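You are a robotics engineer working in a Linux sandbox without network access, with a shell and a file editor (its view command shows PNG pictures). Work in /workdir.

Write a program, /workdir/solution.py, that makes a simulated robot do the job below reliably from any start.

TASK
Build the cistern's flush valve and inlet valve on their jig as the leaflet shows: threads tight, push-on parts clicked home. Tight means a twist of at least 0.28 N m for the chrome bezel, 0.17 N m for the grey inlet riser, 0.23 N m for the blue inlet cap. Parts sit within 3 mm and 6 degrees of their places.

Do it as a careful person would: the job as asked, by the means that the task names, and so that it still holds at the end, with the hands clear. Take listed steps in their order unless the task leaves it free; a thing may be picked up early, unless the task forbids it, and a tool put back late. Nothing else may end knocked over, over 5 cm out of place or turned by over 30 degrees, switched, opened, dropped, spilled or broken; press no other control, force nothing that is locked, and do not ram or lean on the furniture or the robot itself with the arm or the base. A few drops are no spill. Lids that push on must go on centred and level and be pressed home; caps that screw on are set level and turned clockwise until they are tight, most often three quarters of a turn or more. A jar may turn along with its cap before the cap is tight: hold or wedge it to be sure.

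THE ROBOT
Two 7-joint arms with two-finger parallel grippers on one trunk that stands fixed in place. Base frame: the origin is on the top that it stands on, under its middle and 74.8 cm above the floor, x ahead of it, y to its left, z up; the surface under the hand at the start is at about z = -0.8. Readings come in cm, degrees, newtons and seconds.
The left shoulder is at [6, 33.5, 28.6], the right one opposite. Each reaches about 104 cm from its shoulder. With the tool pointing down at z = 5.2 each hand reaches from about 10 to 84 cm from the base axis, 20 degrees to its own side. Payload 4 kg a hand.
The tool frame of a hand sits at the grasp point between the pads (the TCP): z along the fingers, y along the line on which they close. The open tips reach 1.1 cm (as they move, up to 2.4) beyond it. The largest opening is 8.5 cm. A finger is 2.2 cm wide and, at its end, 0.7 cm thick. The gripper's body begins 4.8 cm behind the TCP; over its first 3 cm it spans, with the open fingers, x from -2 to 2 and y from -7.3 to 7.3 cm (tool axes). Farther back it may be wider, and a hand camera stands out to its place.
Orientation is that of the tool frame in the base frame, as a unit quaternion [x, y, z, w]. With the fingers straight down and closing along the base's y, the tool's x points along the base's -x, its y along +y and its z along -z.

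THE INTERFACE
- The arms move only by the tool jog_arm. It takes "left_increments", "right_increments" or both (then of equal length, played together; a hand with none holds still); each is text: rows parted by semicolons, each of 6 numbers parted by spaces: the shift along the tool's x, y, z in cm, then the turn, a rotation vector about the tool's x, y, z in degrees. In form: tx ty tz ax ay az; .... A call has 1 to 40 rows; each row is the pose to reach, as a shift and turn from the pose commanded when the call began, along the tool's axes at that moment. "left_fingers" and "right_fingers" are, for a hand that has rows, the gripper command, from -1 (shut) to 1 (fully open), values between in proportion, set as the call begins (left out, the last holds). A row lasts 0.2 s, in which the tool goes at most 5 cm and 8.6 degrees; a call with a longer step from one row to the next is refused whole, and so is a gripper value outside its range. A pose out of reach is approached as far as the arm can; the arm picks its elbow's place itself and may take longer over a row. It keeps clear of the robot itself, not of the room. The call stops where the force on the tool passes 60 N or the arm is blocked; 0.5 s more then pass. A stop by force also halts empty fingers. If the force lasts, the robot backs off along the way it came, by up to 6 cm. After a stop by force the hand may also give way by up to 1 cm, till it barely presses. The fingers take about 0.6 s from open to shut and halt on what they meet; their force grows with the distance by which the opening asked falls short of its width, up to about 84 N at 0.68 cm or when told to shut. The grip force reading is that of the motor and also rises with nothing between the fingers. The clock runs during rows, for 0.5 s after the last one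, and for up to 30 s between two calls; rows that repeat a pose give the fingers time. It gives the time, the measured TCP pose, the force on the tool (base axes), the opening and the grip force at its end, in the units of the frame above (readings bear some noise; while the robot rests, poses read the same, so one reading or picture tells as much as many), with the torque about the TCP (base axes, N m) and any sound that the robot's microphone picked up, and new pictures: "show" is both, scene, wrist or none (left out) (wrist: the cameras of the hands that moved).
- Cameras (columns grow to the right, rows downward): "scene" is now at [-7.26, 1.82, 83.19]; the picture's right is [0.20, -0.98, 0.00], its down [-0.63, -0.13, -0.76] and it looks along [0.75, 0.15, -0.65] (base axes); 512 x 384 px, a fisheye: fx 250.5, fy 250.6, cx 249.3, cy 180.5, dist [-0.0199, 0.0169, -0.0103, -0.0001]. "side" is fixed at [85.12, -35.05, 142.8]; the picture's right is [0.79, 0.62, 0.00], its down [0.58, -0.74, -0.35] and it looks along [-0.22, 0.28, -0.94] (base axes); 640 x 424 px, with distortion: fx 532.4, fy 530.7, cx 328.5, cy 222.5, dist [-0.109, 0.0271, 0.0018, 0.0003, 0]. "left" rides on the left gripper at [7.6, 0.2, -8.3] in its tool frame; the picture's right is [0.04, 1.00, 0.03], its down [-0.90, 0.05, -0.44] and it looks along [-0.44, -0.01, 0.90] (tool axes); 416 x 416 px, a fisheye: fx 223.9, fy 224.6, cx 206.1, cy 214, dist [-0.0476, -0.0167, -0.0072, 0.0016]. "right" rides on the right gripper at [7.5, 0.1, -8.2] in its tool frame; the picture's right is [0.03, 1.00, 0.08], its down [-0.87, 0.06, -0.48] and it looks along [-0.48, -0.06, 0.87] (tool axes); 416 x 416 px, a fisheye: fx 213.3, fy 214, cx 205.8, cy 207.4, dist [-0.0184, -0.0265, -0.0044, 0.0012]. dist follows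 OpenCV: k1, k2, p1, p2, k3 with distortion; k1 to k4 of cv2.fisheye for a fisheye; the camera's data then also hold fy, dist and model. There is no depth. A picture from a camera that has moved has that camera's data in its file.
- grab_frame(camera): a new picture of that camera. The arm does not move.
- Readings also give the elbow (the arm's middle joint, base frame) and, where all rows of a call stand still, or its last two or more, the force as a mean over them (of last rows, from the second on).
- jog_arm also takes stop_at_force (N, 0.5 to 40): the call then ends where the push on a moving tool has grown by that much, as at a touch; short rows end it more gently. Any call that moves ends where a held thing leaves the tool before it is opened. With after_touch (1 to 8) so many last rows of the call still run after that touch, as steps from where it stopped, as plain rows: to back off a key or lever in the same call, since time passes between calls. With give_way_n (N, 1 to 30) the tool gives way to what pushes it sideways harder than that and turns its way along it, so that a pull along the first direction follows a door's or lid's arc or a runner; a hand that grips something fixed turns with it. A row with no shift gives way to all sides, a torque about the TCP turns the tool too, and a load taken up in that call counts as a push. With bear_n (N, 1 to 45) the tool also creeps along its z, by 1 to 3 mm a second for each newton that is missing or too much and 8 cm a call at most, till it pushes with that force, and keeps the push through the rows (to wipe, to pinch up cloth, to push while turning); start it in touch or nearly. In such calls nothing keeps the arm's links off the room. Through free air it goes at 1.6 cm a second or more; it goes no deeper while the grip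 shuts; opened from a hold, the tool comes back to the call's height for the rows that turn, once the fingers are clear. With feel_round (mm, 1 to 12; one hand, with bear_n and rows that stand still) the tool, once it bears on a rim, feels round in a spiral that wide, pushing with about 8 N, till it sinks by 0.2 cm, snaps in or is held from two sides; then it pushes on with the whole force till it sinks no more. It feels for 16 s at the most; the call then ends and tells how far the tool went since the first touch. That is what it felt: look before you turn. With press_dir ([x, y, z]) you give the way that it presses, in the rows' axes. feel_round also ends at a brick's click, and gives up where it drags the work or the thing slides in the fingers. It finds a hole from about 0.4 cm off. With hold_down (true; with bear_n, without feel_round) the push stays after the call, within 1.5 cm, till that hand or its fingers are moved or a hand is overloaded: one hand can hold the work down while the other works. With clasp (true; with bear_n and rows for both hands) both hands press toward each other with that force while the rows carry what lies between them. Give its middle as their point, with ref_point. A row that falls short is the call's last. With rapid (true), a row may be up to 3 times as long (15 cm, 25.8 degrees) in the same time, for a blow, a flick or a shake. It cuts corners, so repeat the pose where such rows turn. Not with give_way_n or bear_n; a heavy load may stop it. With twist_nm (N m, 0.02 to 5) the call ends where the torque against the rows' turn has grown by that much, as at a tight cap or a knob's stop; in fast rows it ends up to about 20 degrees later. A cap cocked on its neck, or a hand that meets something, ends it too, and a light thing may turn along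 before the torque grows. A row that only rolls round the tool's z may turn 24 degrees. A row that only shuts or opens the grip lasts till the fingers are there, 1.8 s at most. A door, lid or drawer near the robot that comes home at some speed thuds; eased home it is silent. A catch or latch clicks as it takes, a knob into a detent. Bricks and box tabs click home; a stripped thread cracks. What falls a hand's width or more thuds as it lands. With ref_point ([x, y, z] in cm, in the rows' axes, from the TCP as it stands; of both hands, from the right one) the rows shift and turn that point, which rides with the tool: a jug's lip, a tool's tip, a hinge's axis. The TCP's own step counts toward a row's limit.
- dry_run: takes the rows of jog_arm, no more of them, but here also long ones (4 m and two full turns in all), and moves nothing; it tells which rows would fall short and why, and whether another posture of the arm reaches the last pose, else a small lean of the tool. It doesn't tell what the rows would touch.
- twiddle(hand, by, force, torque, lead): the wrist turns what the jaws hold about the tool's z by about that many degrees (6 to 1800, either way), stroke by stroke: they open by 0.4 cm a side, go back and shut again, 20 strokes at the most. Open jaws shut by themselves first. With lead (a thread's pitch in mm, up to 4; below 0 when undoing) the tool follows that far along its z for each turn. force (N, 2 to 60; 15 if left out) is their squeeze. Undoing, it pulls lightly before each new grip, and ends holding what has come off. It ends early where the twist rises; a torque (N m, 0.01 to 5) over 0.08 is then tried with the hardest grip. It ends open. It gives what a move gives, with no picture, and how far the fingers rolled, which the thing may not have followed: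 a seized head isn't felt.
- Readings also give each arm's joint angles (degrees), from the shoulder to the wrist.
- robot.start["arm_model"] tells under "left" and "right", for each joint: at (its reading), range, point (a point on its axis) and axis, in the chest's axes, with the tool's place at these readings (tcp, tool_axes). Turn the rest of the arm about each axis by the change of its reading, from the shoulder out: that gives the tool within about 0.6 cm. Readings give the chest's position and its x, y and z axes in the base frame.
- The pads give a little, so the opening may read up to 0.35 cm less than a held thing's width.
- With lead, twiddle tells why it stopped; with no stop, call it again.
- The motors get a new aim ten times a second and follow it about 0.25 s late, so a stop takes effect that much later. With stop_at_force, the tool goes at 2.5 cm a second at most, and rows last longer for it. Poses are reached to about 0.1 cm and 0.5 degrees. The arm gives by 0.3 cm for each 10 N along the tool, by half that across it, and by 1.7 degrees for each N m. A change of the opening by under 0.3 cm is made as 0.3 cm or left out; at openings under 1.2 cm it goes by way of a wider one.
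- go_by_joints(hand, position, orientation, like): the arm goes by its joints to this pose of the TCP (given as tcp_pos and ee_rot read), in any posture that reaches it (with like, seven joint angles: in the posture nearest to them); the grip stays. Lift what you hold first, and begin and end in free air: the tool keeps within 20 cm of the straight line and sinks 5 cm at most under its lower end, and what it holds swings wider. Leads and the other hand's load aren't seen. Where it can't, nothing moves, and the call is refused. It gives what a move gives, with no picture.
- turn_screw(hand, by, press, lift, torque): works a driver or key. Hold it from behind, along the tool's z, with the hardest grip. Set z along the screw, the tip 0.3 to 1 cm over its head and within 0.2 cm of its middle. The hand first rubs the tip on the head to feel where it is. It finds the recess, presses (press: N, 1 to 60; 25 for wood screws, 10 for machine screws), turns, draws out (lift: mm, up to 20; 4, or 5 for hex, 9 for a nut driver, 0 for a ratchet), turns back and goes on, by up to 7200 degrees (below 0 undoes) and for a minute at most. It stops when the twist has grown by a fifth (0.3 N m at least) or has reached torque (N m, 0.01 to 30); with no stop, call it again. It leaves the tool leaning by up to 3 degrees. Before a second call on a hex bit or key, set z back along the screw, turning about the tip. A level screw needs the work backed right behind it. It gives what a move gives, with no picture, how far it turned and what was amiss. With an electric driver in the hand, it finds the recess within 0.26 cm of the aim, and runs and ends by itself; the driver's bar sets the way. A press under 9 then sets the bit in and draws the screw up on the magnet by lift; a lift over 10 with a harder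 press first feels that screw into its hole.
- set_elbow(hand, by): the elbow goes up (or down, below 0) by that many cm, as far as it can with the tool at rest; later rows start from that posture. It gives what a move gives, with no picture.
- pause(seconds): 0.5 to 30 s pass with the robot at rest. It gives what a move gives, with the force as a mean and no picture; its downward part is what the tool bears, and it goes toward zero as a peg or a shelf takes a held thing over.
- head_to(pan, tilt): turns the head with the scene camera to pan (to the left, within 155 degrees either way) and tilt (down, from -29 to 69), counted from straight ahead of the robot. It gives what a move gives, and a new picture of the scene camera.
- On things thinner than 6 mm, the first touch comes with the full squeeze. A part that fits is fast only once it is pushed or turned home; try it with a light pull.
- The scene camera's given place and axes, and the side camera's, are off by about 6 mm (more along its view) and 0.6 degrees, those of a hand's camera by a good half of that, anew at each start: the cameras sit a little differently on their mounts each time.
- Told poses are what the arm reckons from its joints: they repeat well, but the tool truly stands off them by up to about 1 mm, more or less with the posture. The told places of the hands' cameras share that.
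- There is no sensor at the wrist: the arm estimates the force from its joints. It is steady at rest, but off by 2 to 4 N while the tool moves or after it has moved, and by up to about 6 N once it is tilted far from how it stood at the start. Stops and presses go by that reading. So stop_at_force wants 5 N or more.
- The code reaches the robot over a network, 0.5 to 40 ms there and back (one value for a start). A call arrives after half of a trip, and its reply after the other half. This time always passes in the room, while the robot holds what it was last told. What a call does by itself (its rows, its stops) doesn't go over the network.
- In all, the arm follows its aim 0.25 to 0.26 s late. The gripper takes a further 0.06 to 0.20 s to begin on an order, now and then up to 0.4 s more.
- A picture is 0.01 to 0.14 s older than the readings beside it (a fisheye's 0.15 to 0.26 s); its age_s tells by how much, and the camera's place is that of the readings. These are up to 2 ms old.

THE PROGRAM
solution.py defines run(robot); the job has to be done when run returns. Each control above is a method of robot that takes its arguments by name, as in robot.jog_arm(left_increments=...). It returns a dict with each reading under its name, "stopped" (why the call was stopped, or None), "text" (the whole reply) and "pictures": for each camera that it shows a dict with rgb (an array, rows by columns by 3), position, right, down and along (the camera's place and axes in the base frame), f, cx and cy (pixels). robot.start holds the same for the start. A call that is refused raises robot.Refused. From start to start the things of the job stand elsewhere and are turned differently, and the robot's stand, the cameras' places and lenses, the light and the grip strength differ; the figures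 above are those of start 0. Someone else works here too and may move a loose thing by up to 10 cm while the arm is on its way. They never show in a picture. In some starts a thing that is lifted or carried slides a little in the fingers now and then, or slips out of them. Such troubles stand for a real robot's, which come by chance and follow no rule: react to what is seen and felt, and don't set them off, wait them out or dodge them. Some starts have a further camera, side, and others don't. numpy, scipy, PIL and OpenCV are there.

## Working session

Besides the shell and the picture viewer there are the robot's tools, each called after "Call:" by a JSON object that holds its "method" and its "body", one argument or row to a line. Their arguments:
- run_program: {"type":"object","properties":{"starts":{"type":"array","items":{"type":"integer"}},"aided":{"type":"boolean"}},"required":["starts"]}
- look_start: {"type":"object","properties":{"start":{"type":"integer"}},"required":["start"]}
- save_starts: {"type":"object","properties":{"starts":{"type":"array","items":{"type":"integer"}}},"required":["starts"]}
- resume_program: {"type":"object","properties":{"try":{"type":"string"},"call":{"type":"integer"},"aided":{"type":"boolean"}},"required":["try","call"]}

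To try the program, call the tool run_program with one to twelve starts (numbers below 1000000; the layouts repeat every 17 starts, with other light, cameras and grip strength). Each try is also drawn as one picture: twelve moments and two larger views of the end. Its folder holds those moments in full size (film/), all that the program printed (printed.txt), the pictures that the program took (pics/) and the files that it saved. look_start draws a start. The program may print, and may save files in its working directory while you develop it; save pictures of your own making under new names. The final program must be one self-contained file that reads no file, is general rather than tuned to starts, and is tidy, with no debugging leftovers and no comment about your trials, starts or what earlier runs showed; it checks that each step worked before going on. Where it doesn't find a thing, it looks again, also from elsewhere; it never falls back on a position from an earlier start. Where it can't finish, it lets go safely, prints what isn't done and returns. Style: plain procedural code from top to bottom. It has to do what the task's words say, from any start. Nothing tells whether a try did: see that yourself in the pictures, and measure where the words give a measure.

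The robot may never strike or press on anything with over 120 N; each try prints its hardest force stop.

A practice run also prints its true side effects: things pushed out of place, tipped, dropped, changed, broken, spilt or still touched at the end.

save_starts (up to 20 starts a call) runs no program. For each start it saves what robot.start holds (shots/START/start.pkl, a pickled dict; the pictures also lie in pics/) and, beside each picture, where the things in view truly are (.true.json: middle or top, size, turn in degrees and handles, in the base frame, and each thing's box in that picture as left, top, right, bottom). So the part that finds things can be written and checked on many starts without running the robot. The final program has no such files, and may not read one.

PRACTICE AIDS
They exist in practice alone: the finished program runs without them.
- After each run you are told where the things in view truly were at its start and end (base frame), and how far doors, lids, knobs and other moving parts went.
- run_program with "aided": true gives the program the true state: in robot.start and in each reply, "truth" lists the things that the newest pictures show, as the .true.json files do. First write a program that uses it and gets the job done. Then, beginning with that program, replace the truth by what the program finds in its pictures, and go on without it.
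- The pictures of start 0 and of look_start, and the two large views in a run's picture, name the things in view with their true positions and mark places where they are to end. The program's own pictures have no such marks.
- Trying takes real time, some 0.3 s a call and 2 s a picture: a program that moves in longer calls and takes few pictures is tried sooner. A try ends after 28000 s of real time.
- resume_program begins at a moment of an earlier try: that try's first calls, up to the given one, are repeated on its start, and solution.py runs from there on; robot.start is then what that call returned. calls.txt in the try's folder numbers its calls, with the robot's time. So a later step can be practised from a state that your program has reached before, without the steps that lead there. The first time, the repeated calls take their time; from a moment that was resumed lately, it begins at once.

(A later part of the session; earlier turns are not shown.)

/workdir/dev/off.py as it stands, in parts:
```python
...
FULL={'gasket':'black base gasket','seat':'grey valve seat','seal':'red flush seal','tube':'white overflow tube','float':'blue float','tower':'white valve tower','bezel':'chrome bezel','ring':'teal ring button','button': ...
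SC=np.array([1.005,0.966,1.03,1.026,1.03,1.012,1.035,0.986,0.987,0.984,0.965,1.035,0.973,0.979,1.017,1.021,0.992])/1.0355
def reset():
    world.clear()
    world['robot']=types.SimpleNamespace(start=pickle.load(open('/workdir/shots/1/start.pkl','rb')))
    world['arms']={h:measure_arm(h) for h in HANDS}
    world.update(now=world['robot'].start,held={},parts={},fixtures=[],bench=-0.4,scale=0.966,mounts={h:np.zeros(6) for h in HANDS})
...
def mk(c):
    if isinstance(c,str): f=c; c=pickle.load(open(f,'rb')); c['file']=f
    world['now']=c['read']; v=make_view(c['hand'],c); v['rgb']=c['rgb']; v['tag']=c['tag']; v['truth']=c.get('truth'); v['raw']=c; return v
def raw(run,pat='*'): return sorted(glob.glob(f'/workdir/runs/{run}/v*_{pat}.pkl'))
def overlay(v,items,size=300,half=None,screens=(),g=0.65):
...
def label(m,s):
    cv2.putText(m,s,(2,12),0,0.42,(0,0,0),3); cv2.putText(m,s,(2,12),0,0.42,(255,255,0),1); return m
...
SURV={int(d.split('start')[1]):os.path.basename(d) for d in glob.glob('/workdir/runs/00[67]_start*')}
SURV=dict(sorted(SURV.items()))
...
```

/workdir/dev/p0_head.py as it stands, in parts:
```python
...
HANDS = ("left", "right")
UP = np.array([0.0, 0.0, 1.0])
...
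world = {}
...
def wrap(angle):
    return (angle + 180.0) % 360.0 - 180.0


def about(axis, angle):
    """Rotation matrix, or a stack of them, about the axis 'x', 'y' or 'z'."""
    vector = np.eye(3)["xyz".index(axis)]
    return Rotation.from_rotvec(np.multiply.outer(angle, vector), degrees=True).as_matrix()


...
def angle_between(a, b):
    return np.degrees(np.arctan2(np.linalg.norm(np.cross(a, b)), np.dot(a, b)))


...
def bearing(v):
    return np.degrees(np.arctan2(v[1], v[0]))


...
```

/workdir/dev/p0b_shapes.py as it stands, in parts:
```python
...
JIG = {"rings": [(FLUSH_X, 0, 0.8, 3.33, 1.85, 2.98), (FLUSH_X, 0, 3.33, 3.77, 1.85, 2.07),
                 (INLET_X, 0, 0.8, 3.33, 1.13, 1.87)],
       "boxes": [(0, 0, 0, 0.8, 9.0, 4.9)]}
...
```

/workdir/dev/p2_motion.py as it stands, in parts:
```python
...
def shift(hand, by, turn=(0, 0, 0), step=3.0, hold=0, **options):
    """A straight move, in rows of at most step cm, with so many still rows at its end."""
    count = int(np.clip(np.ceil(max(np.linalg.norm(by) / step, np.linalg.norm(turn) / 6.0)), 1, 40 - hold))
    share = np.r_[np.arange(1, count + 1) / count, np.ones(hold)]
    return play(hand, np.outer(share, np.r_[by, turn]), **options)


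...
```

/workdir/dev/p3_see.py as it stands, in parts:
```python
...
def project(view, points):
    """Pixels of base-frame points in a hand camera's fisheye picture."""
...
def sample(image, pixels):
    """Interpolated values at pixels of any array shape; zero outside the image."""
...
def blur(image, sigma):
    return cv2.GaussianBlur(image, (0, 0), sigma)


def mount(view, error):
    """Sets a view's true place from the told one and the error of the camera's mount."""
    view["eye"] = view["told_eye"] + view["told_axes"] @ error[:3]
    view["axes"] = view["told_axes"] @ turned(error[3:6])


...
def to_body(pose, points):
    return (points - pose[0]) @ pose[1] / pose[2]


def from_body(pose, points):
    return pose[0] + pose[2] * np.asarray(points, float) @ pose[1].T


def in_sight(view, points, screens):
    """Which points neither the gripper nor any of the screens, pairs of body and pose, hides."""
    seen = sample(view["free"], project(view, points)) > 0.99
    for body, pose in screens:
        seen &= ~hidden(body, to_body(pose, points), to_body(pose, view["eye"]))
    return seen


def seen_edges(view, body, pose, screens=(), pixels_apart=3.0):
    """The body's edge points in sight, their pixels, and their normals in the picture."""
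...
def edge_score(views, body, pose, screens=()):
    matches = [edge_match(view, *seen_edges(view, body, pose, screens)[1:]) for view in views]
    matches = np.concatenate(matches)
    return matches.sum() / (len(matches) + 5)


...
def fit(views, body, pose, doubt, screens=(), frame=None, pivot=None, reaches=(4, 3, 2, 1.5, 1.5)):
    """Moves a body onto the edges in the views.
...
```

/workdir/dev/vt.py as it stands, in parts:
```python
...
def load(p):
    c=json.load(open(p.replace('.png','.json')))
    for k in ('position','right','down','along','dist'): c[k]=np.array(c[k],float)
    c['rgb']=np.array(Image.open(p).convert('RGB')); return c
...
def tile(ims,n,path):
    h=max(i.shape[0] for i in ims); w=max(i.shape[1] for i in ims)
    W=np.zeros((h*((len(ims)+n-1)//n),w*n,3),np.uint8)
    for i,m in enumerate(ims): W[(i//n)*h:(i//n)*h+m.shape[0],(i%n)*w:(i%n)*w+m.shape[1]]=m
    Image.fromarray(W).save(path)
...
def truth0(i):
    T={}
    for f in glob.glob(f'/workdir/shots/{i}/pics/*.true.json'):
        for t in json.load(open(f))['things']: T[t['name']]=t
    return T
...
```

View /tmp/t.png

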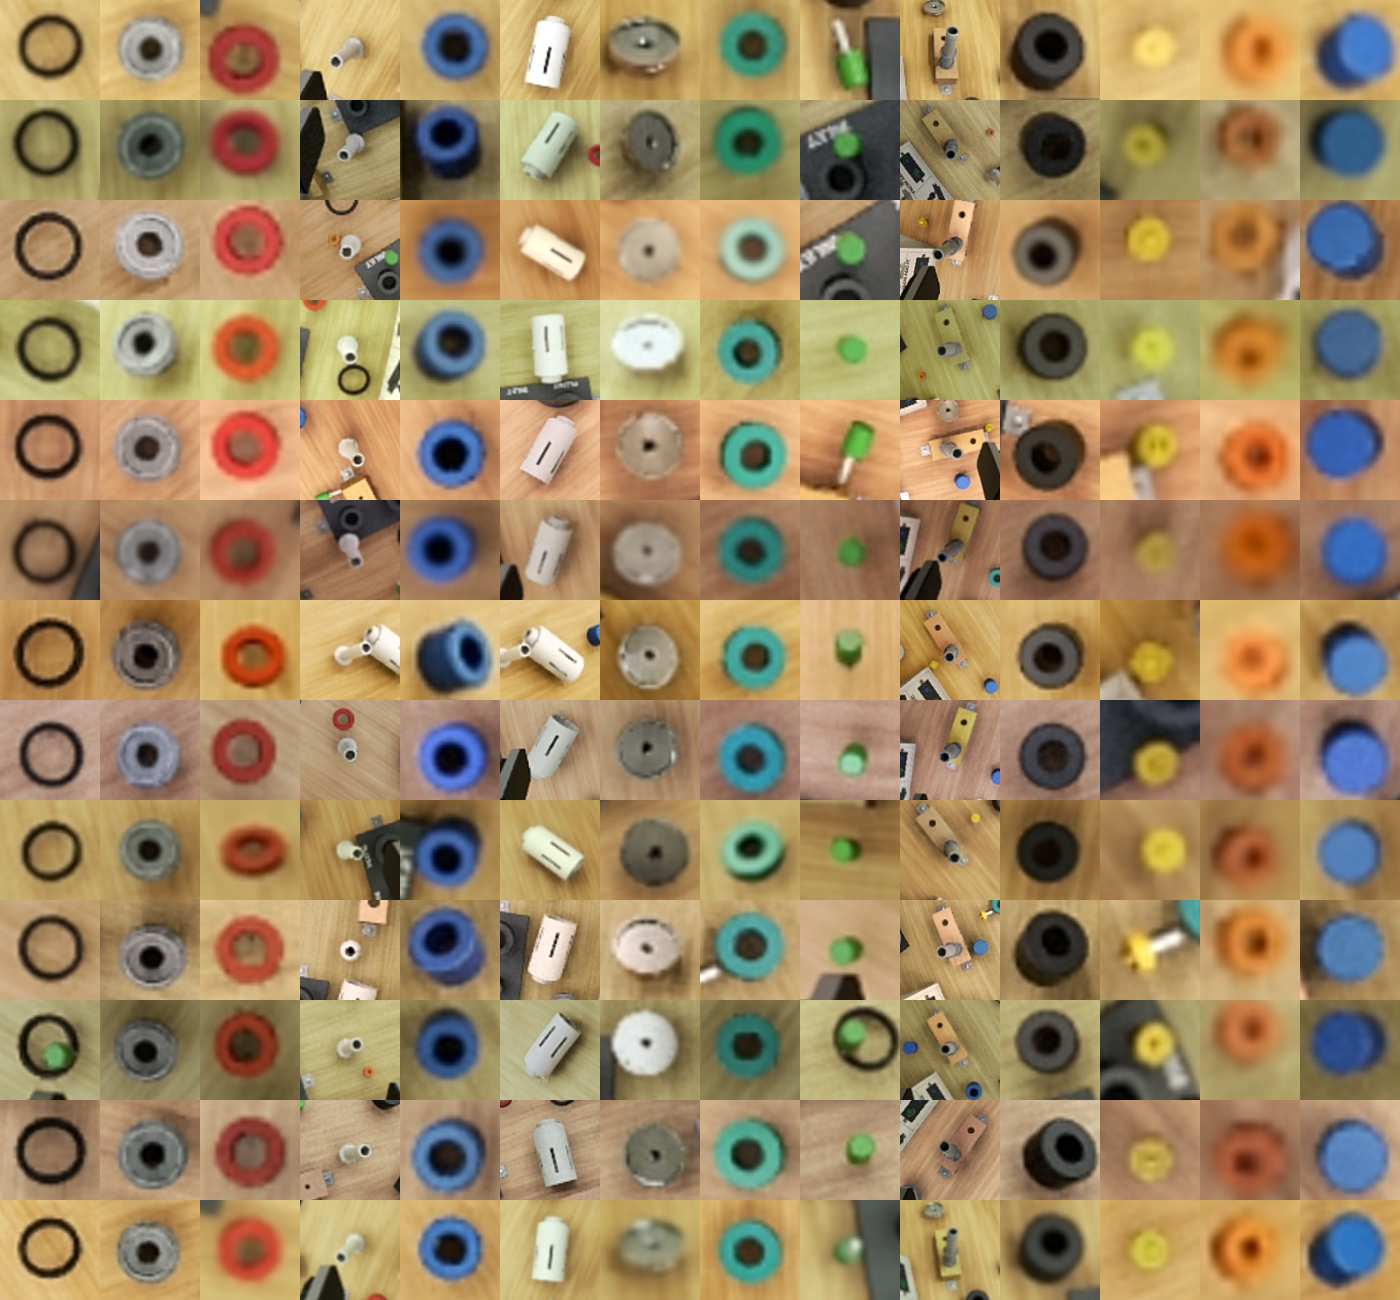

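```bash
cd /workdir && cat > /tmp/a.py <<'E'
exec(open('/workdir/dev/off.py').read())
G=np.stack(np.meshgrid(np.arange(14,62,1.),np.arange(-28,28,1.),[-0.4]),-1).reshape(-1,3)
for i,d in SURV.items():
    V=[mk(f) for f in raw(d,'survey')]; out=[]
    for v in V:
        px=project(v,G); k=sample(v['free'],px)>.9; c=np.median(sample(v['log'],px[k]),0)
        out.append('%.2f %.2f %.2f'%(c.mean(),c[0]-c[1],c[1]-c[2]))
    print(i,' | '.join(out))
V=[mk(f) for f in raw('009_start1')]
for v in V:
    px=project(v,G); k=sample(v['free'],px)>.9; c=np.median(sample(v['log'],px[k]),0); print(v['hand'],'%.2f %.2f %.2f'%(c.mean(),c[0]-c[1],c[1]-c[2]),end='; ')
E
python3 /tmp/a.py
```

```text
0 5.14 0.12 0.38 | 5.25 0.11 0.38 | 5.21 0.13 0.38 | 5.21 0.13 0.41 | 5.15 0.14 0.44 | 5.14 0.14 0.42 | 5.24 0.14 0.40 | 5.19 0.13 0.41
2 5.02 0.05 0.43 | 5.01 0.05 0.40 | 4.91 0.05 0.41 | 4.95 0.06 0.41 | 4.95 0.08 0.26 | 5.05 0.07 0.27 | 5.01 0.09 0.33 | 5.05 0.08 0.29
3 5.11 0.24 0.41 | 5.13 0.22 0.36 | 5.13 0.25 0.42 | 5.12 0.25 0.45 | 5.12 0.20 0.32 | 5.16 0.17 0.25 | 5.17 0.17 0.27 | 5.08 0.19 0.32
4 5.20 0.06 0.45 | 5.18 0.06 0.44 | 5.12 0.08 0.51 | 5.10 0.08 0.48 | 5.13 0.02 0.43 | 5.27 0.01 0.39 | 5.12 0.01 0.44 | 5.07 0.01 0.41
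6 5.23 0.24 0.33 | 5.18 0.25 0.34 | 5.16 0.26 0.33 | 5.15 0.28 0.36 | 5.08 0.27 0.29 | 5.28 0.21 0.25 | 5.27 0.21 0.25 | 5.20 0.24 0.29
9 4.98 0.24 0.32 | 5.01 0.22 0.33 | 4.93 0.25 0.30 | 4.95 0.25 0.33 | 4.94 0.24 0.22 | 4.94 0.24 0.23 | 4.92 0.24 0.25 | 4.90 0.26 0.27
10 5.07 0.23 0.47 | 5.07 0.22 0.45 | 5.02 0.24 0.47 | 5.02 0.24 0.46 | 5.27 0.16 0.37 | 5.18 0.14 0.42 | 5.11 0.19 0.52 | 5.09 0.18 0.46
11 5.06 0.17 0.26 | 4.98 0.16 0.24 | 5.03 0.17 0.24 | 5.01 0.18 0.27 | 5.08 0.18 0.12 | 5.15 0.17 0.12 | 5.08 0.18 0.13 | 5.03 0.21 0.16
12 4.79 0.23 0.53 | 4.92 0.20 0.49 | 4.80 0.22 0.50 | 4.90 0.21 0.49 | 5.04 0.18 0.40 | 5.07 0.17 0.36 | 5.01 0.20 0.43 | 5.01 0.20 0.41
13 5.24 0.18 0.33 | 5.22 0.18 0.31 | 5.05 0.19 0.34 | 5.11 0.19 0.32 | 5.07 0.15 0.31 | 5.21 0.13 0.27 | 5.21 0.14 0.32 | 5.22 0.14 0.29
15 4.98 0.06 0.36 | 5.04 0.06 0.34 | 4.97 0.07 0.35 | 4.87 0.07 0.34 | 4.86 0.08 0.34 | 5.08 0.05 0.33 | 5.06 0.08 0.39 | 5.02 0.07 0.36
16 5.14 0.15 0.21 | 5.10 0.14 0.22 | 5.11 0.12 0.21 | 5.06 0.16 0.23 | 5.10 0.20 0.25 | 5.08 0.16 0.22 | 5.12 0.15 0.23 | 5.03 0.18 0.25
17 5.21 0.09 0.38 | 5.20 0.07 0.36 | 5.26 0.09 0.37 | 5.18 0.09 0.39 | 5.20 0.18 0.47 | 5.14 0.17 0.46 | 5.15 0.18 0.45 | 5.17 0.17 0.45
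right 4.86 0.16 0.20; right 4.90 0.16 0.20; right 4.79 0.19 0.24; right 4.82 0.20 0.24; right 4.87 0.20 0.24; right 4.83 0.20 0.24; right 4.83 0.20 0.24; left 4.92 0.23 0.32; left 4.99 0.22 0.32; left 4.98 0.20 0.30; left 5.03 0.20 0.31; left 4.94 0.20 0.31; left 4.98 0.20 0.30; 
```

```bash
cd /workdir && cat > dev/p4_room.py <<'E'
# ---------------------------------------------------------------- the bench and what is fixed on it

def plane_grid(middle, half, cell, height):
    steps = np.arange(-half, half + cell / 2, cell, dtype=np.float32)
    x, y = np.meshgrid(middle[0] + steps, middle[1] + steps)
    return np.dstack([x, y, np.full_like(x, height)])


def plane_map(views, images, grid):
    """The mean at each point of what the views' images hold there."""
    total, count = 0.0, 0.01
    for view, image in zip(views, images):
        pixels = project(view, grid)
        seen = sample(view["free"], pixels)
        total, count = total + seen * sample(image, pixels), count + seen
    return total / count


def peaks(score, apart, count):
    """Rows and columns of the highest local maxima."""
    rows, columns = np.nonzero((score == ndimage.maximum_filter(score, 2 * apart + 1)) & (score > 0))
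    best = np.argsort(-score[rows, columns])[:count]
    return list(zip(rows[best], columns[best]))


def tint(log):
    """Brightness, red over green and green over blue."""
    return log @ np.array([[1 / 3, 1, 0], [1 / 3, -1, 1], [1 / 3, 0, -1]], np.float32)


def measure_wood(views):
    """The bench's colour as one camera sees it."""
    grid = plane_grid((38, 0), 24, 1.0, world["bench"])
    colours = [sample(view["log"], project(view, grid))[in_sight(view, grid, ())] for view in views]
    return np.median(np.vstack(colours), axis=0)


def bare_wood(view):
    off = tint(blur(view["log"], 0.8) - world["wood"][view["hand"]])
    return view["free"] * (np.hypot(off[..., 1], off[..., 2]) < 0.16) * (np.abs(off[..., 0]) < 0.4)


def find_jig(views):
    """The dark plate with the two bosses: its pose and how well it matches."""
    grid = plane_grid((45, 0), 50, 0.5, world["bench"] + 0.8)
    darkness = [np.clip((world["wood"][v["hand"]][0] - v["log"][..., 0]) / 0.6, 0, 1) for v in views]
    dark = plane_map(views, darkness, grid)
    patch, yaws, scores = plane_grid((0, 0), 14, 0.5, 0), np.arange(0, 180, 7.5), []
    for yaw in yaws:
        beyond = (np.abs(patch @ about("z", yaw))[..., :2] - JIG["boxes"][0][4:]).max(axis=2)
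        inside, rim = beyond < -0.3, (beyond > 0) & (beyond < 2.5)
        scores.append(cv2.filter2D(dark, -1, inside / inside.sum() - rim / rim.sum()))
    scores, poses = np.array(scores), []
    for (row, column), flip in itertools.product(peaks(scores.max(axis=0), 12, 3), (0, 180)):
        yaw = yaws[np.argmax(scores[:, row, column])] + flip
        pose = (grid[row, column] - 0.8 * UP, about("z", yaw), world["scale"])
        poses.append(fit(views, JIG, pose, (1, 1, 0.5, 0, 0, 5, 0.03), reaches=(5, 4, 3, 3)))
    return max(poses, key=lambda pose: boss_match(views, pose))


def boss_match(views, pose):
    """How well the jig's outline matches, each view being allowed its own small shift."""
    near = sorted(views, key=lambda v: -len(seen_edges(v, JIG, pose)[0]))[:3]
    return np.mean([edge_score([v], JIG, fit([v], JIG, pose, (0.4, 0.4, 0.4, 0, 0, 1, 0))) for v in near])


def grain_on_bench(view, grid, cell):
    """The wood's grain laid on the bench plane, and where it is usable."""
    grey, wood = view["log"].mean(axis=2), view["wood"]
    rays = grid - view["eye"].astype(np.float32)
    distance = np.linalg.norm(rays, axis=2)
    spread = 0.4 * cell * view["focal"][0] / np.median(distance)
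    if spread > 0.6:
        grey = blur(grey * wood, spread) / (blur(wood, spread) + 1e-6)
    pixels = project(view, grid)
    usable = (sample(wood, pixels) > 0.99).astype(np.float32)
    grey = sample(grey, pixels) * usable
    fine, coarse = (blur(grey, s) / (blur(usable, s) + 1e-6) for s in (1.0, 3.0))
    sharp = distance ** 2 / -rays[..., 2] / view["focal"][0] < 3 * cell
    return fine - coarse, cv2.erode(usable, np.ones((3, 3), np.uint8)) * sharp


def calibrate(views, middle):
    """The error of one camera's mount, and the bench's height, at which its views agree on the grain."""
    expected = np.r_[np.zeros(6), world["bench"]]
    prior = np.diag(np.array([0.3, 0.3, 0.4, 0.35, 0.35, 0.35, 1.0]) ** -2)
    guess = expected.copy()
    for view in views:
        view["wood"] = cv2.erode(bare_wood(view), np.ones((7, 7), np.uint8))
    for cell in [0.8] * 6 + [0.4] * 6 + [0.2] * 5 + [0.1] * 4:
        grid = plane_grid(middle, min(30, 200 * cell), cell, guess[6])
        for view in views:
            mount(view, guess)
        grain, weight = np.array([grain_on_bench(view, grid, cell) for view in views]).swapaxes(0, 1)
        weight *= weight.sum(axis=0) >= 2
        mean = (grain * weight).sum(axis=0) / (weight.sum(axis=0) + 1e-6)
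        noise = 1.5 * np.median(np.abs(grain - mean)[weight > 0])
        weight /= 1 + ((grain - mean) / (2.5 * noise)) ** 2
        share = weight / (weight.sum(axis=0) + 1e-6)
        mean = (grain * share).sum(axis=0)
        rise_y, rise_x = np.gradient(mean, cell)
        slopes = np.zeros(grain.shape + (7,), np.float32)
        for view, slope in zip(views, slopes):
            rays = grid - view["eye"]
            pull = np.dstack([rise_x, rise_y, -(rise_x * rays[..., 0] + rise_y * rays[..., 1]) / rays[..., 2]])
            slope[:] = np.dstack([-pull @ view["axes"], -np.radians(np.cross(rays, pull) @ view["axes"]), pull[..., 2]])
        slopes -= (slopes * share[..., None]).sum(axis=0)
        used = weight > 0
        weighted = slopes[used].T * (weight[used] / (12 * noise ** 2)).astype(float)
        guess -= 1.3 * np.linalg.solve(weighted @ slopes[used] + prior,
                                       weighted @ (grain - mean)[used] + prior @ (guess - expected))
    for view in views:
        mount(view, guess)
    return guess[:6], guess[6]


E
cat > /tmp/a.py <<'E'
exec(open('/workdir/dev/off.py').read())
ims=[]; J={}
for i,d in SURV.items():
    reset(); V=[mk(f) for f in raw(d,'survey')]; t=time.time()
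    world['wood']={h:measure_wood([v for v in V if v['hand']==h]) for h in HANDS}
    pose=find_jig(V); T=truth0(i); J[i]=pose
    flip=(pose[0],pose[1]@about('z',180),pose[2]); P1=(pose[0],pose[1],1.0)
    print(i,pose[0],round(bearing(pose[1][:,0]),1),round(pose[2],3),round(SC[i%17],3),round(boss_match(V,pose),2),round(boss_match(V,flip),2),'t%.1f'%(time.time()-t),'leaf',to_body(P1,np.array(T['leaflet']['centre']))[:2],round(wrap(T['leaflet']['yaw']-bearing(pose[1][:,0]))),'riser',to_body(P1,np.array(T[FULL['riser']]['centre']))[:2])
    U,W=np.meshgrid(np.arange(-66,66,1/3),np.arange(50,-50,-1/3)); G=from_body(P1,np.dstack([U,W,U*0+2]))
    O=np.array([np.where(sample(v['free'],project(v,G))[...,None]>.9,sample(v['tone'],project(v,G)),np.nan) for v in V])
    import warnings; warnings.simplefilter('ignore')
    ims.append(label(np.nan_to_num(np.nanmedian(O,0)).astype(np.uint8).copy(),str(i)))
tile(ims[:12],4,'/tmp/t.png'); pickle.dump(J,open('/workdir/dev/jig007.pkl','wb'))
E
python3 /tmp/a.py
```

```text
0 [58.15  6.15 -0.8 ] 4.9 0.967 0.971 0.7 0.48 t0.5 leaf [ 3.75 26.72] 5 riser [21.88  9.9 ]
2 [49.02 -1.54 -0.94] -174.4 0.992 0.995 0.76 0.52 t0.5 leaf [ 9.05 28.62] -2 riser [22.68  9.8 ]
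3 [34.08 -7.34 -0.88] -89.9 0.984 0.991 0.71 0.48 t0.5 leaf [ 0.31 25.62] -5 riser [21.98 10.17]
4 [ 42.79 -11.17  -0.46] 167.0 0.991 0.995 0.77 0.52 t0.5 leaf [-8.98 28.95] 1 riser [21.92 10.75]
6 [ 36.88 -10.13  -0.24] -75.1 1.002 1.0 0.77 0.53 t0.5 leaf [-1.45 26.99] 8 riser [22.08 10.4 ]
9 [34.35 -4.76 -1.08] -95.1 0.956 0.95 0.67 0.5 t0.5 leaf [ 3.43 29.57] 3 riser [22.19 10.56]
10 [46.39 -3.56 -0.36] -179.9 0.924 0.932 0.79 0.55 t0.5 leaf [ 0.25 27.74] 0 riser [22.32 10.19]
11 [ 33.22 -10.11  -0.49] -96.0 0.989 1.0 0.76 0.51 t0.5 leaf [-1.4  26.78] 7 riser [21.98  9.92]
12 [47.91  4.77 -0.79] -166.6 0.94 0.94 0.75 0.55 t0.5 leaf [-6.04 28.64] 1 riser [22.48 10.25]
13 [ 42.33 -11.72  -0.47] 170.2 0.954 0.945 0.76 0.57 t0.5 leaf [-3.95 28.93] -2 riser [22.09 10.39]
15 [43.22 -5.03 -0.93] 176.5 0.971 0.986 0.62 0.46 t0.5 leaf [-1.78 26.21] 3 riser [21.89 10.93]
16 [ 36.57 -10.69  -0.46] -38.3 0.974 0.958 0.75 0.52 t0.5 leaf [11.54 30.78] 0 riser [22.35 10.64]
17 [57.77  5.89 -1.08] 3.9 0.971 0.971 0.77 0.54 t0.5 leaf [ 3.67 27.03] 6 riser [22.1  10.54]
```

View /tmp/t.png

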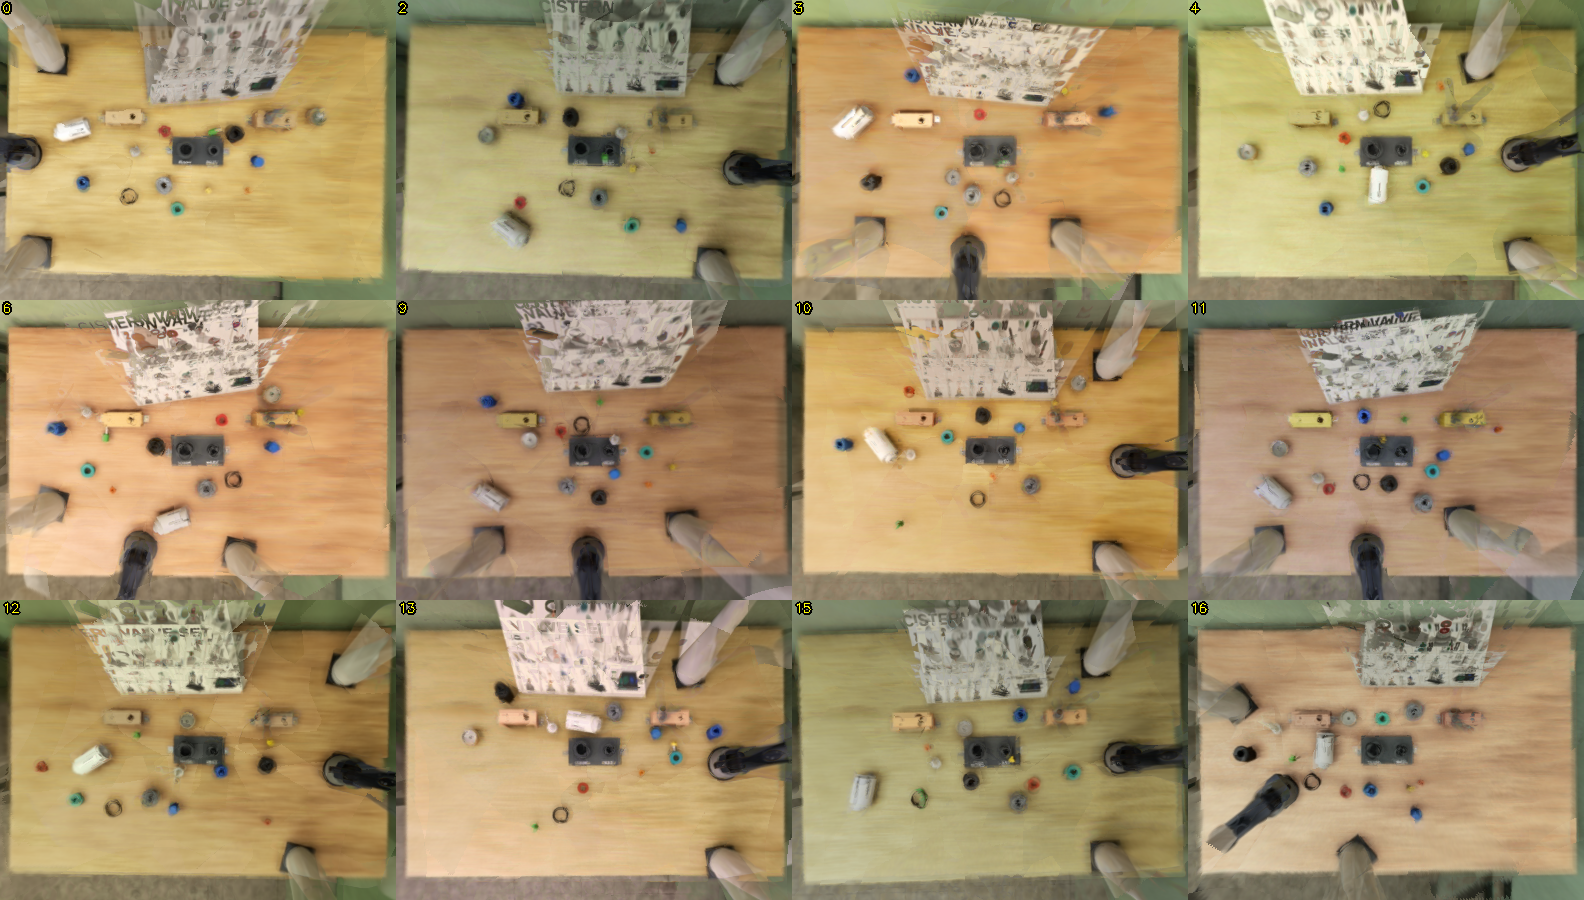

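```bash
cd /workdir && ls dev && cat > /tmp/a.py <<'E'
exec(open('/workdir/dev/off.py').read())
cal=pickle.load(open('/workdir/dev/cal005.pkl','rb'))
world['mounts']={h:cal[h][:6] for h in HANDS}; world['scale']=0.933
pose=(np.array([30.53,-5.9,-0.82]),about('z',-86.7),1.0)
V=[mk(f) for f in raw('005_start1','cal')+raw('005_start1','greyriser_*')[:3]+raw('005_start1','greyseat_*')[:3]]
ims=[]
for sx in (-1,1):
    B={'rings':[],'boxes':[(0,0,3.6,4.6,6,2.2),(0,0,0,0.2,9,1.2)]}
    p=(from_body(pose,[25*sx,10.3,0]),pose[1],1.0)
    U=sorted(V,key=lambda v:-len(seen_edges(v,B,p)[0]))[:6:2]
    ims+=[overlay(v,[(B,p)],size=500) for v in U]
tile(ims,3,'/tmp/t.png')
E
python3 /tmp/a.py
```

```text
base0.py
base1.py
cal005.pkl
cal007.pkl
cal_t.py
dbg.py
e1.py
e2.py
e3.py
e4.py
e5.py
jig007.pkl
off.py
p0_head.py
p0b_shapes.py
p1_arm.py
p2_motion.py
p3_see.py
p4_room.py
show.py
vt.py
```

View /tmp/t.png

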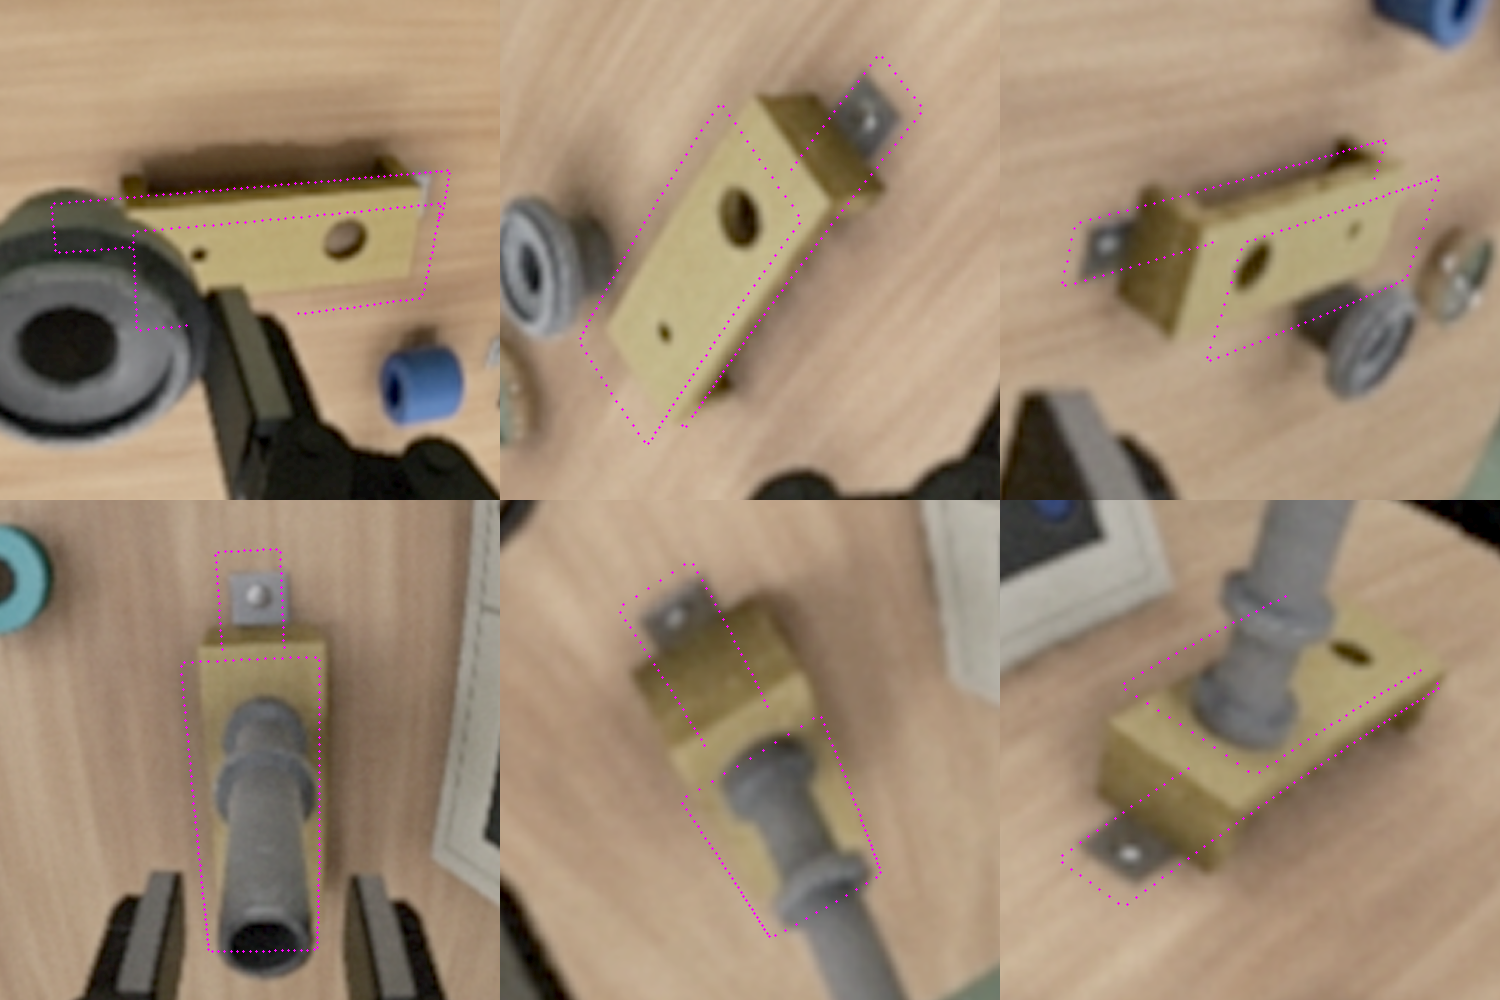

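```bash
cd /workdir && cat > /tmp/a.py <<'E'
exec(open('/workdir/dev/off.py').read())
cal=pickle.load(open('/workdir/dev/cal005.pkl','rb'))
world['mounts']={h:cal[h][:6] for h in HANDS}; world['scale']=0.933
pose=(np.array([30.53,-5.9,-0.82]),about('z',-86.7),1.0)
V=[mk(f) for f in raw('005_start1','cal')+raw('005_start1','greyriser_*')[:3]+raw('005_start1','greyseat_*')[:3]]
ims=[]
for sx in (-1,1):
    best=None
    for hx,hy in itertools.product((5.8,6.0,6.2,6.4),(2.0,2.15,2.3,2.45)):
        B={'rings':[],'boxes':[(0,0,0,3.25,hx,hy)]}
        p=(from_body(pose,[25*sx,10.6,0]),pose[1],0.933)
        U=sorted(V,key=lambda v:-len(seen_edges(v,B,p)[0]))[:8]
        p=fit(U,B,p,[1,1,0,0,0,2,0],reaches=(6,4,3,2,2)); s=edge_score(U,B,p)
        if best is None or s>best[0]: best=(s,hx,hy,p,B)
    s,hx,hy,p,B=best; print(s,hx,hy,to_body(pose,p[0]),bearing(p[1][:,0]))
    B['boxes'].append((0,0,0,0.2,hx+2.4,1.1)); B['rings']=[(-3.2*sx,0,3.24,3.25,0,1.1),(3.2*sx,0,3.24,3.25,0,0.4 if sx<0 else 0.7)]
    ims+=[overlay(v,[(B,p)],size=400) for v in U[:4:2]]
L=truth0(1)['leaflet']; print(L)
V=V[:16]; best=[]
for tilt,hh in itertools.product((58,62,66),(14.5,15.5)):
    B={'rings':[],'boxes':[(0,hh,-0.3,0,21.75,hh)]}
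    p=(np.array([50.,-12.4,-0.8]),about('z',-90)@about('x',tilt),1.0)
    p=fit(V[:3],B,p,[1,1,0.1,0,3,2,0],reaches=(10,8,6,4,3,2,2)); s=edge_score(V[:3],B,p)
    print(tilt,hh,round(s,2),p[0],angle_between(p[1][:,2],UP)); best.append((s,B,p))
s,B,p=max(best,key=lambda t:t[0])
ims+=[overlay(v,[(B,p)],size=400) for v in V[:8:2]]
tile(ims,4,'/tmp/t.png')
E
python3 /tmp/a.py
```

```text
0.6830367785507416 6.4 2.3 [-24.94  10.52   0.  ] -86.83509598925566
0.5511734758779004 6.2 2.3 [24.71 10.59  0.  ] -86.76530872660713
{'name': 'leaflet', 'centre': [60.0, -12.4, 12.9], 'size': [43.5, 20.0, 27.5], 'yaw': -90.0, 'tilt': 0, 'foot_top_z': [-0.8, 26.7], 'box': [-16, 193, 196, 374]}
58 14.5 0.91 [ 50.09 -12.45  -0.6 ] 60.81624044330155
58 15.5 0.91 [ 50.09 -12.46  -0.6 ] 60.84391544705798
62 14.5 0.91 [ 50.09 -12.47  -0.6 ] 61.08550652814882
62 15.5 0.91 [ 50.08 -12.47  -0.6 ] 61.10717597950972
66 14.5 0.91 [ 50.1  -12.51  -0.61] 62.94371073040482
66 15.5 0.91 [ 50.1  -12.51  -0.61] 62.9989172984273
```

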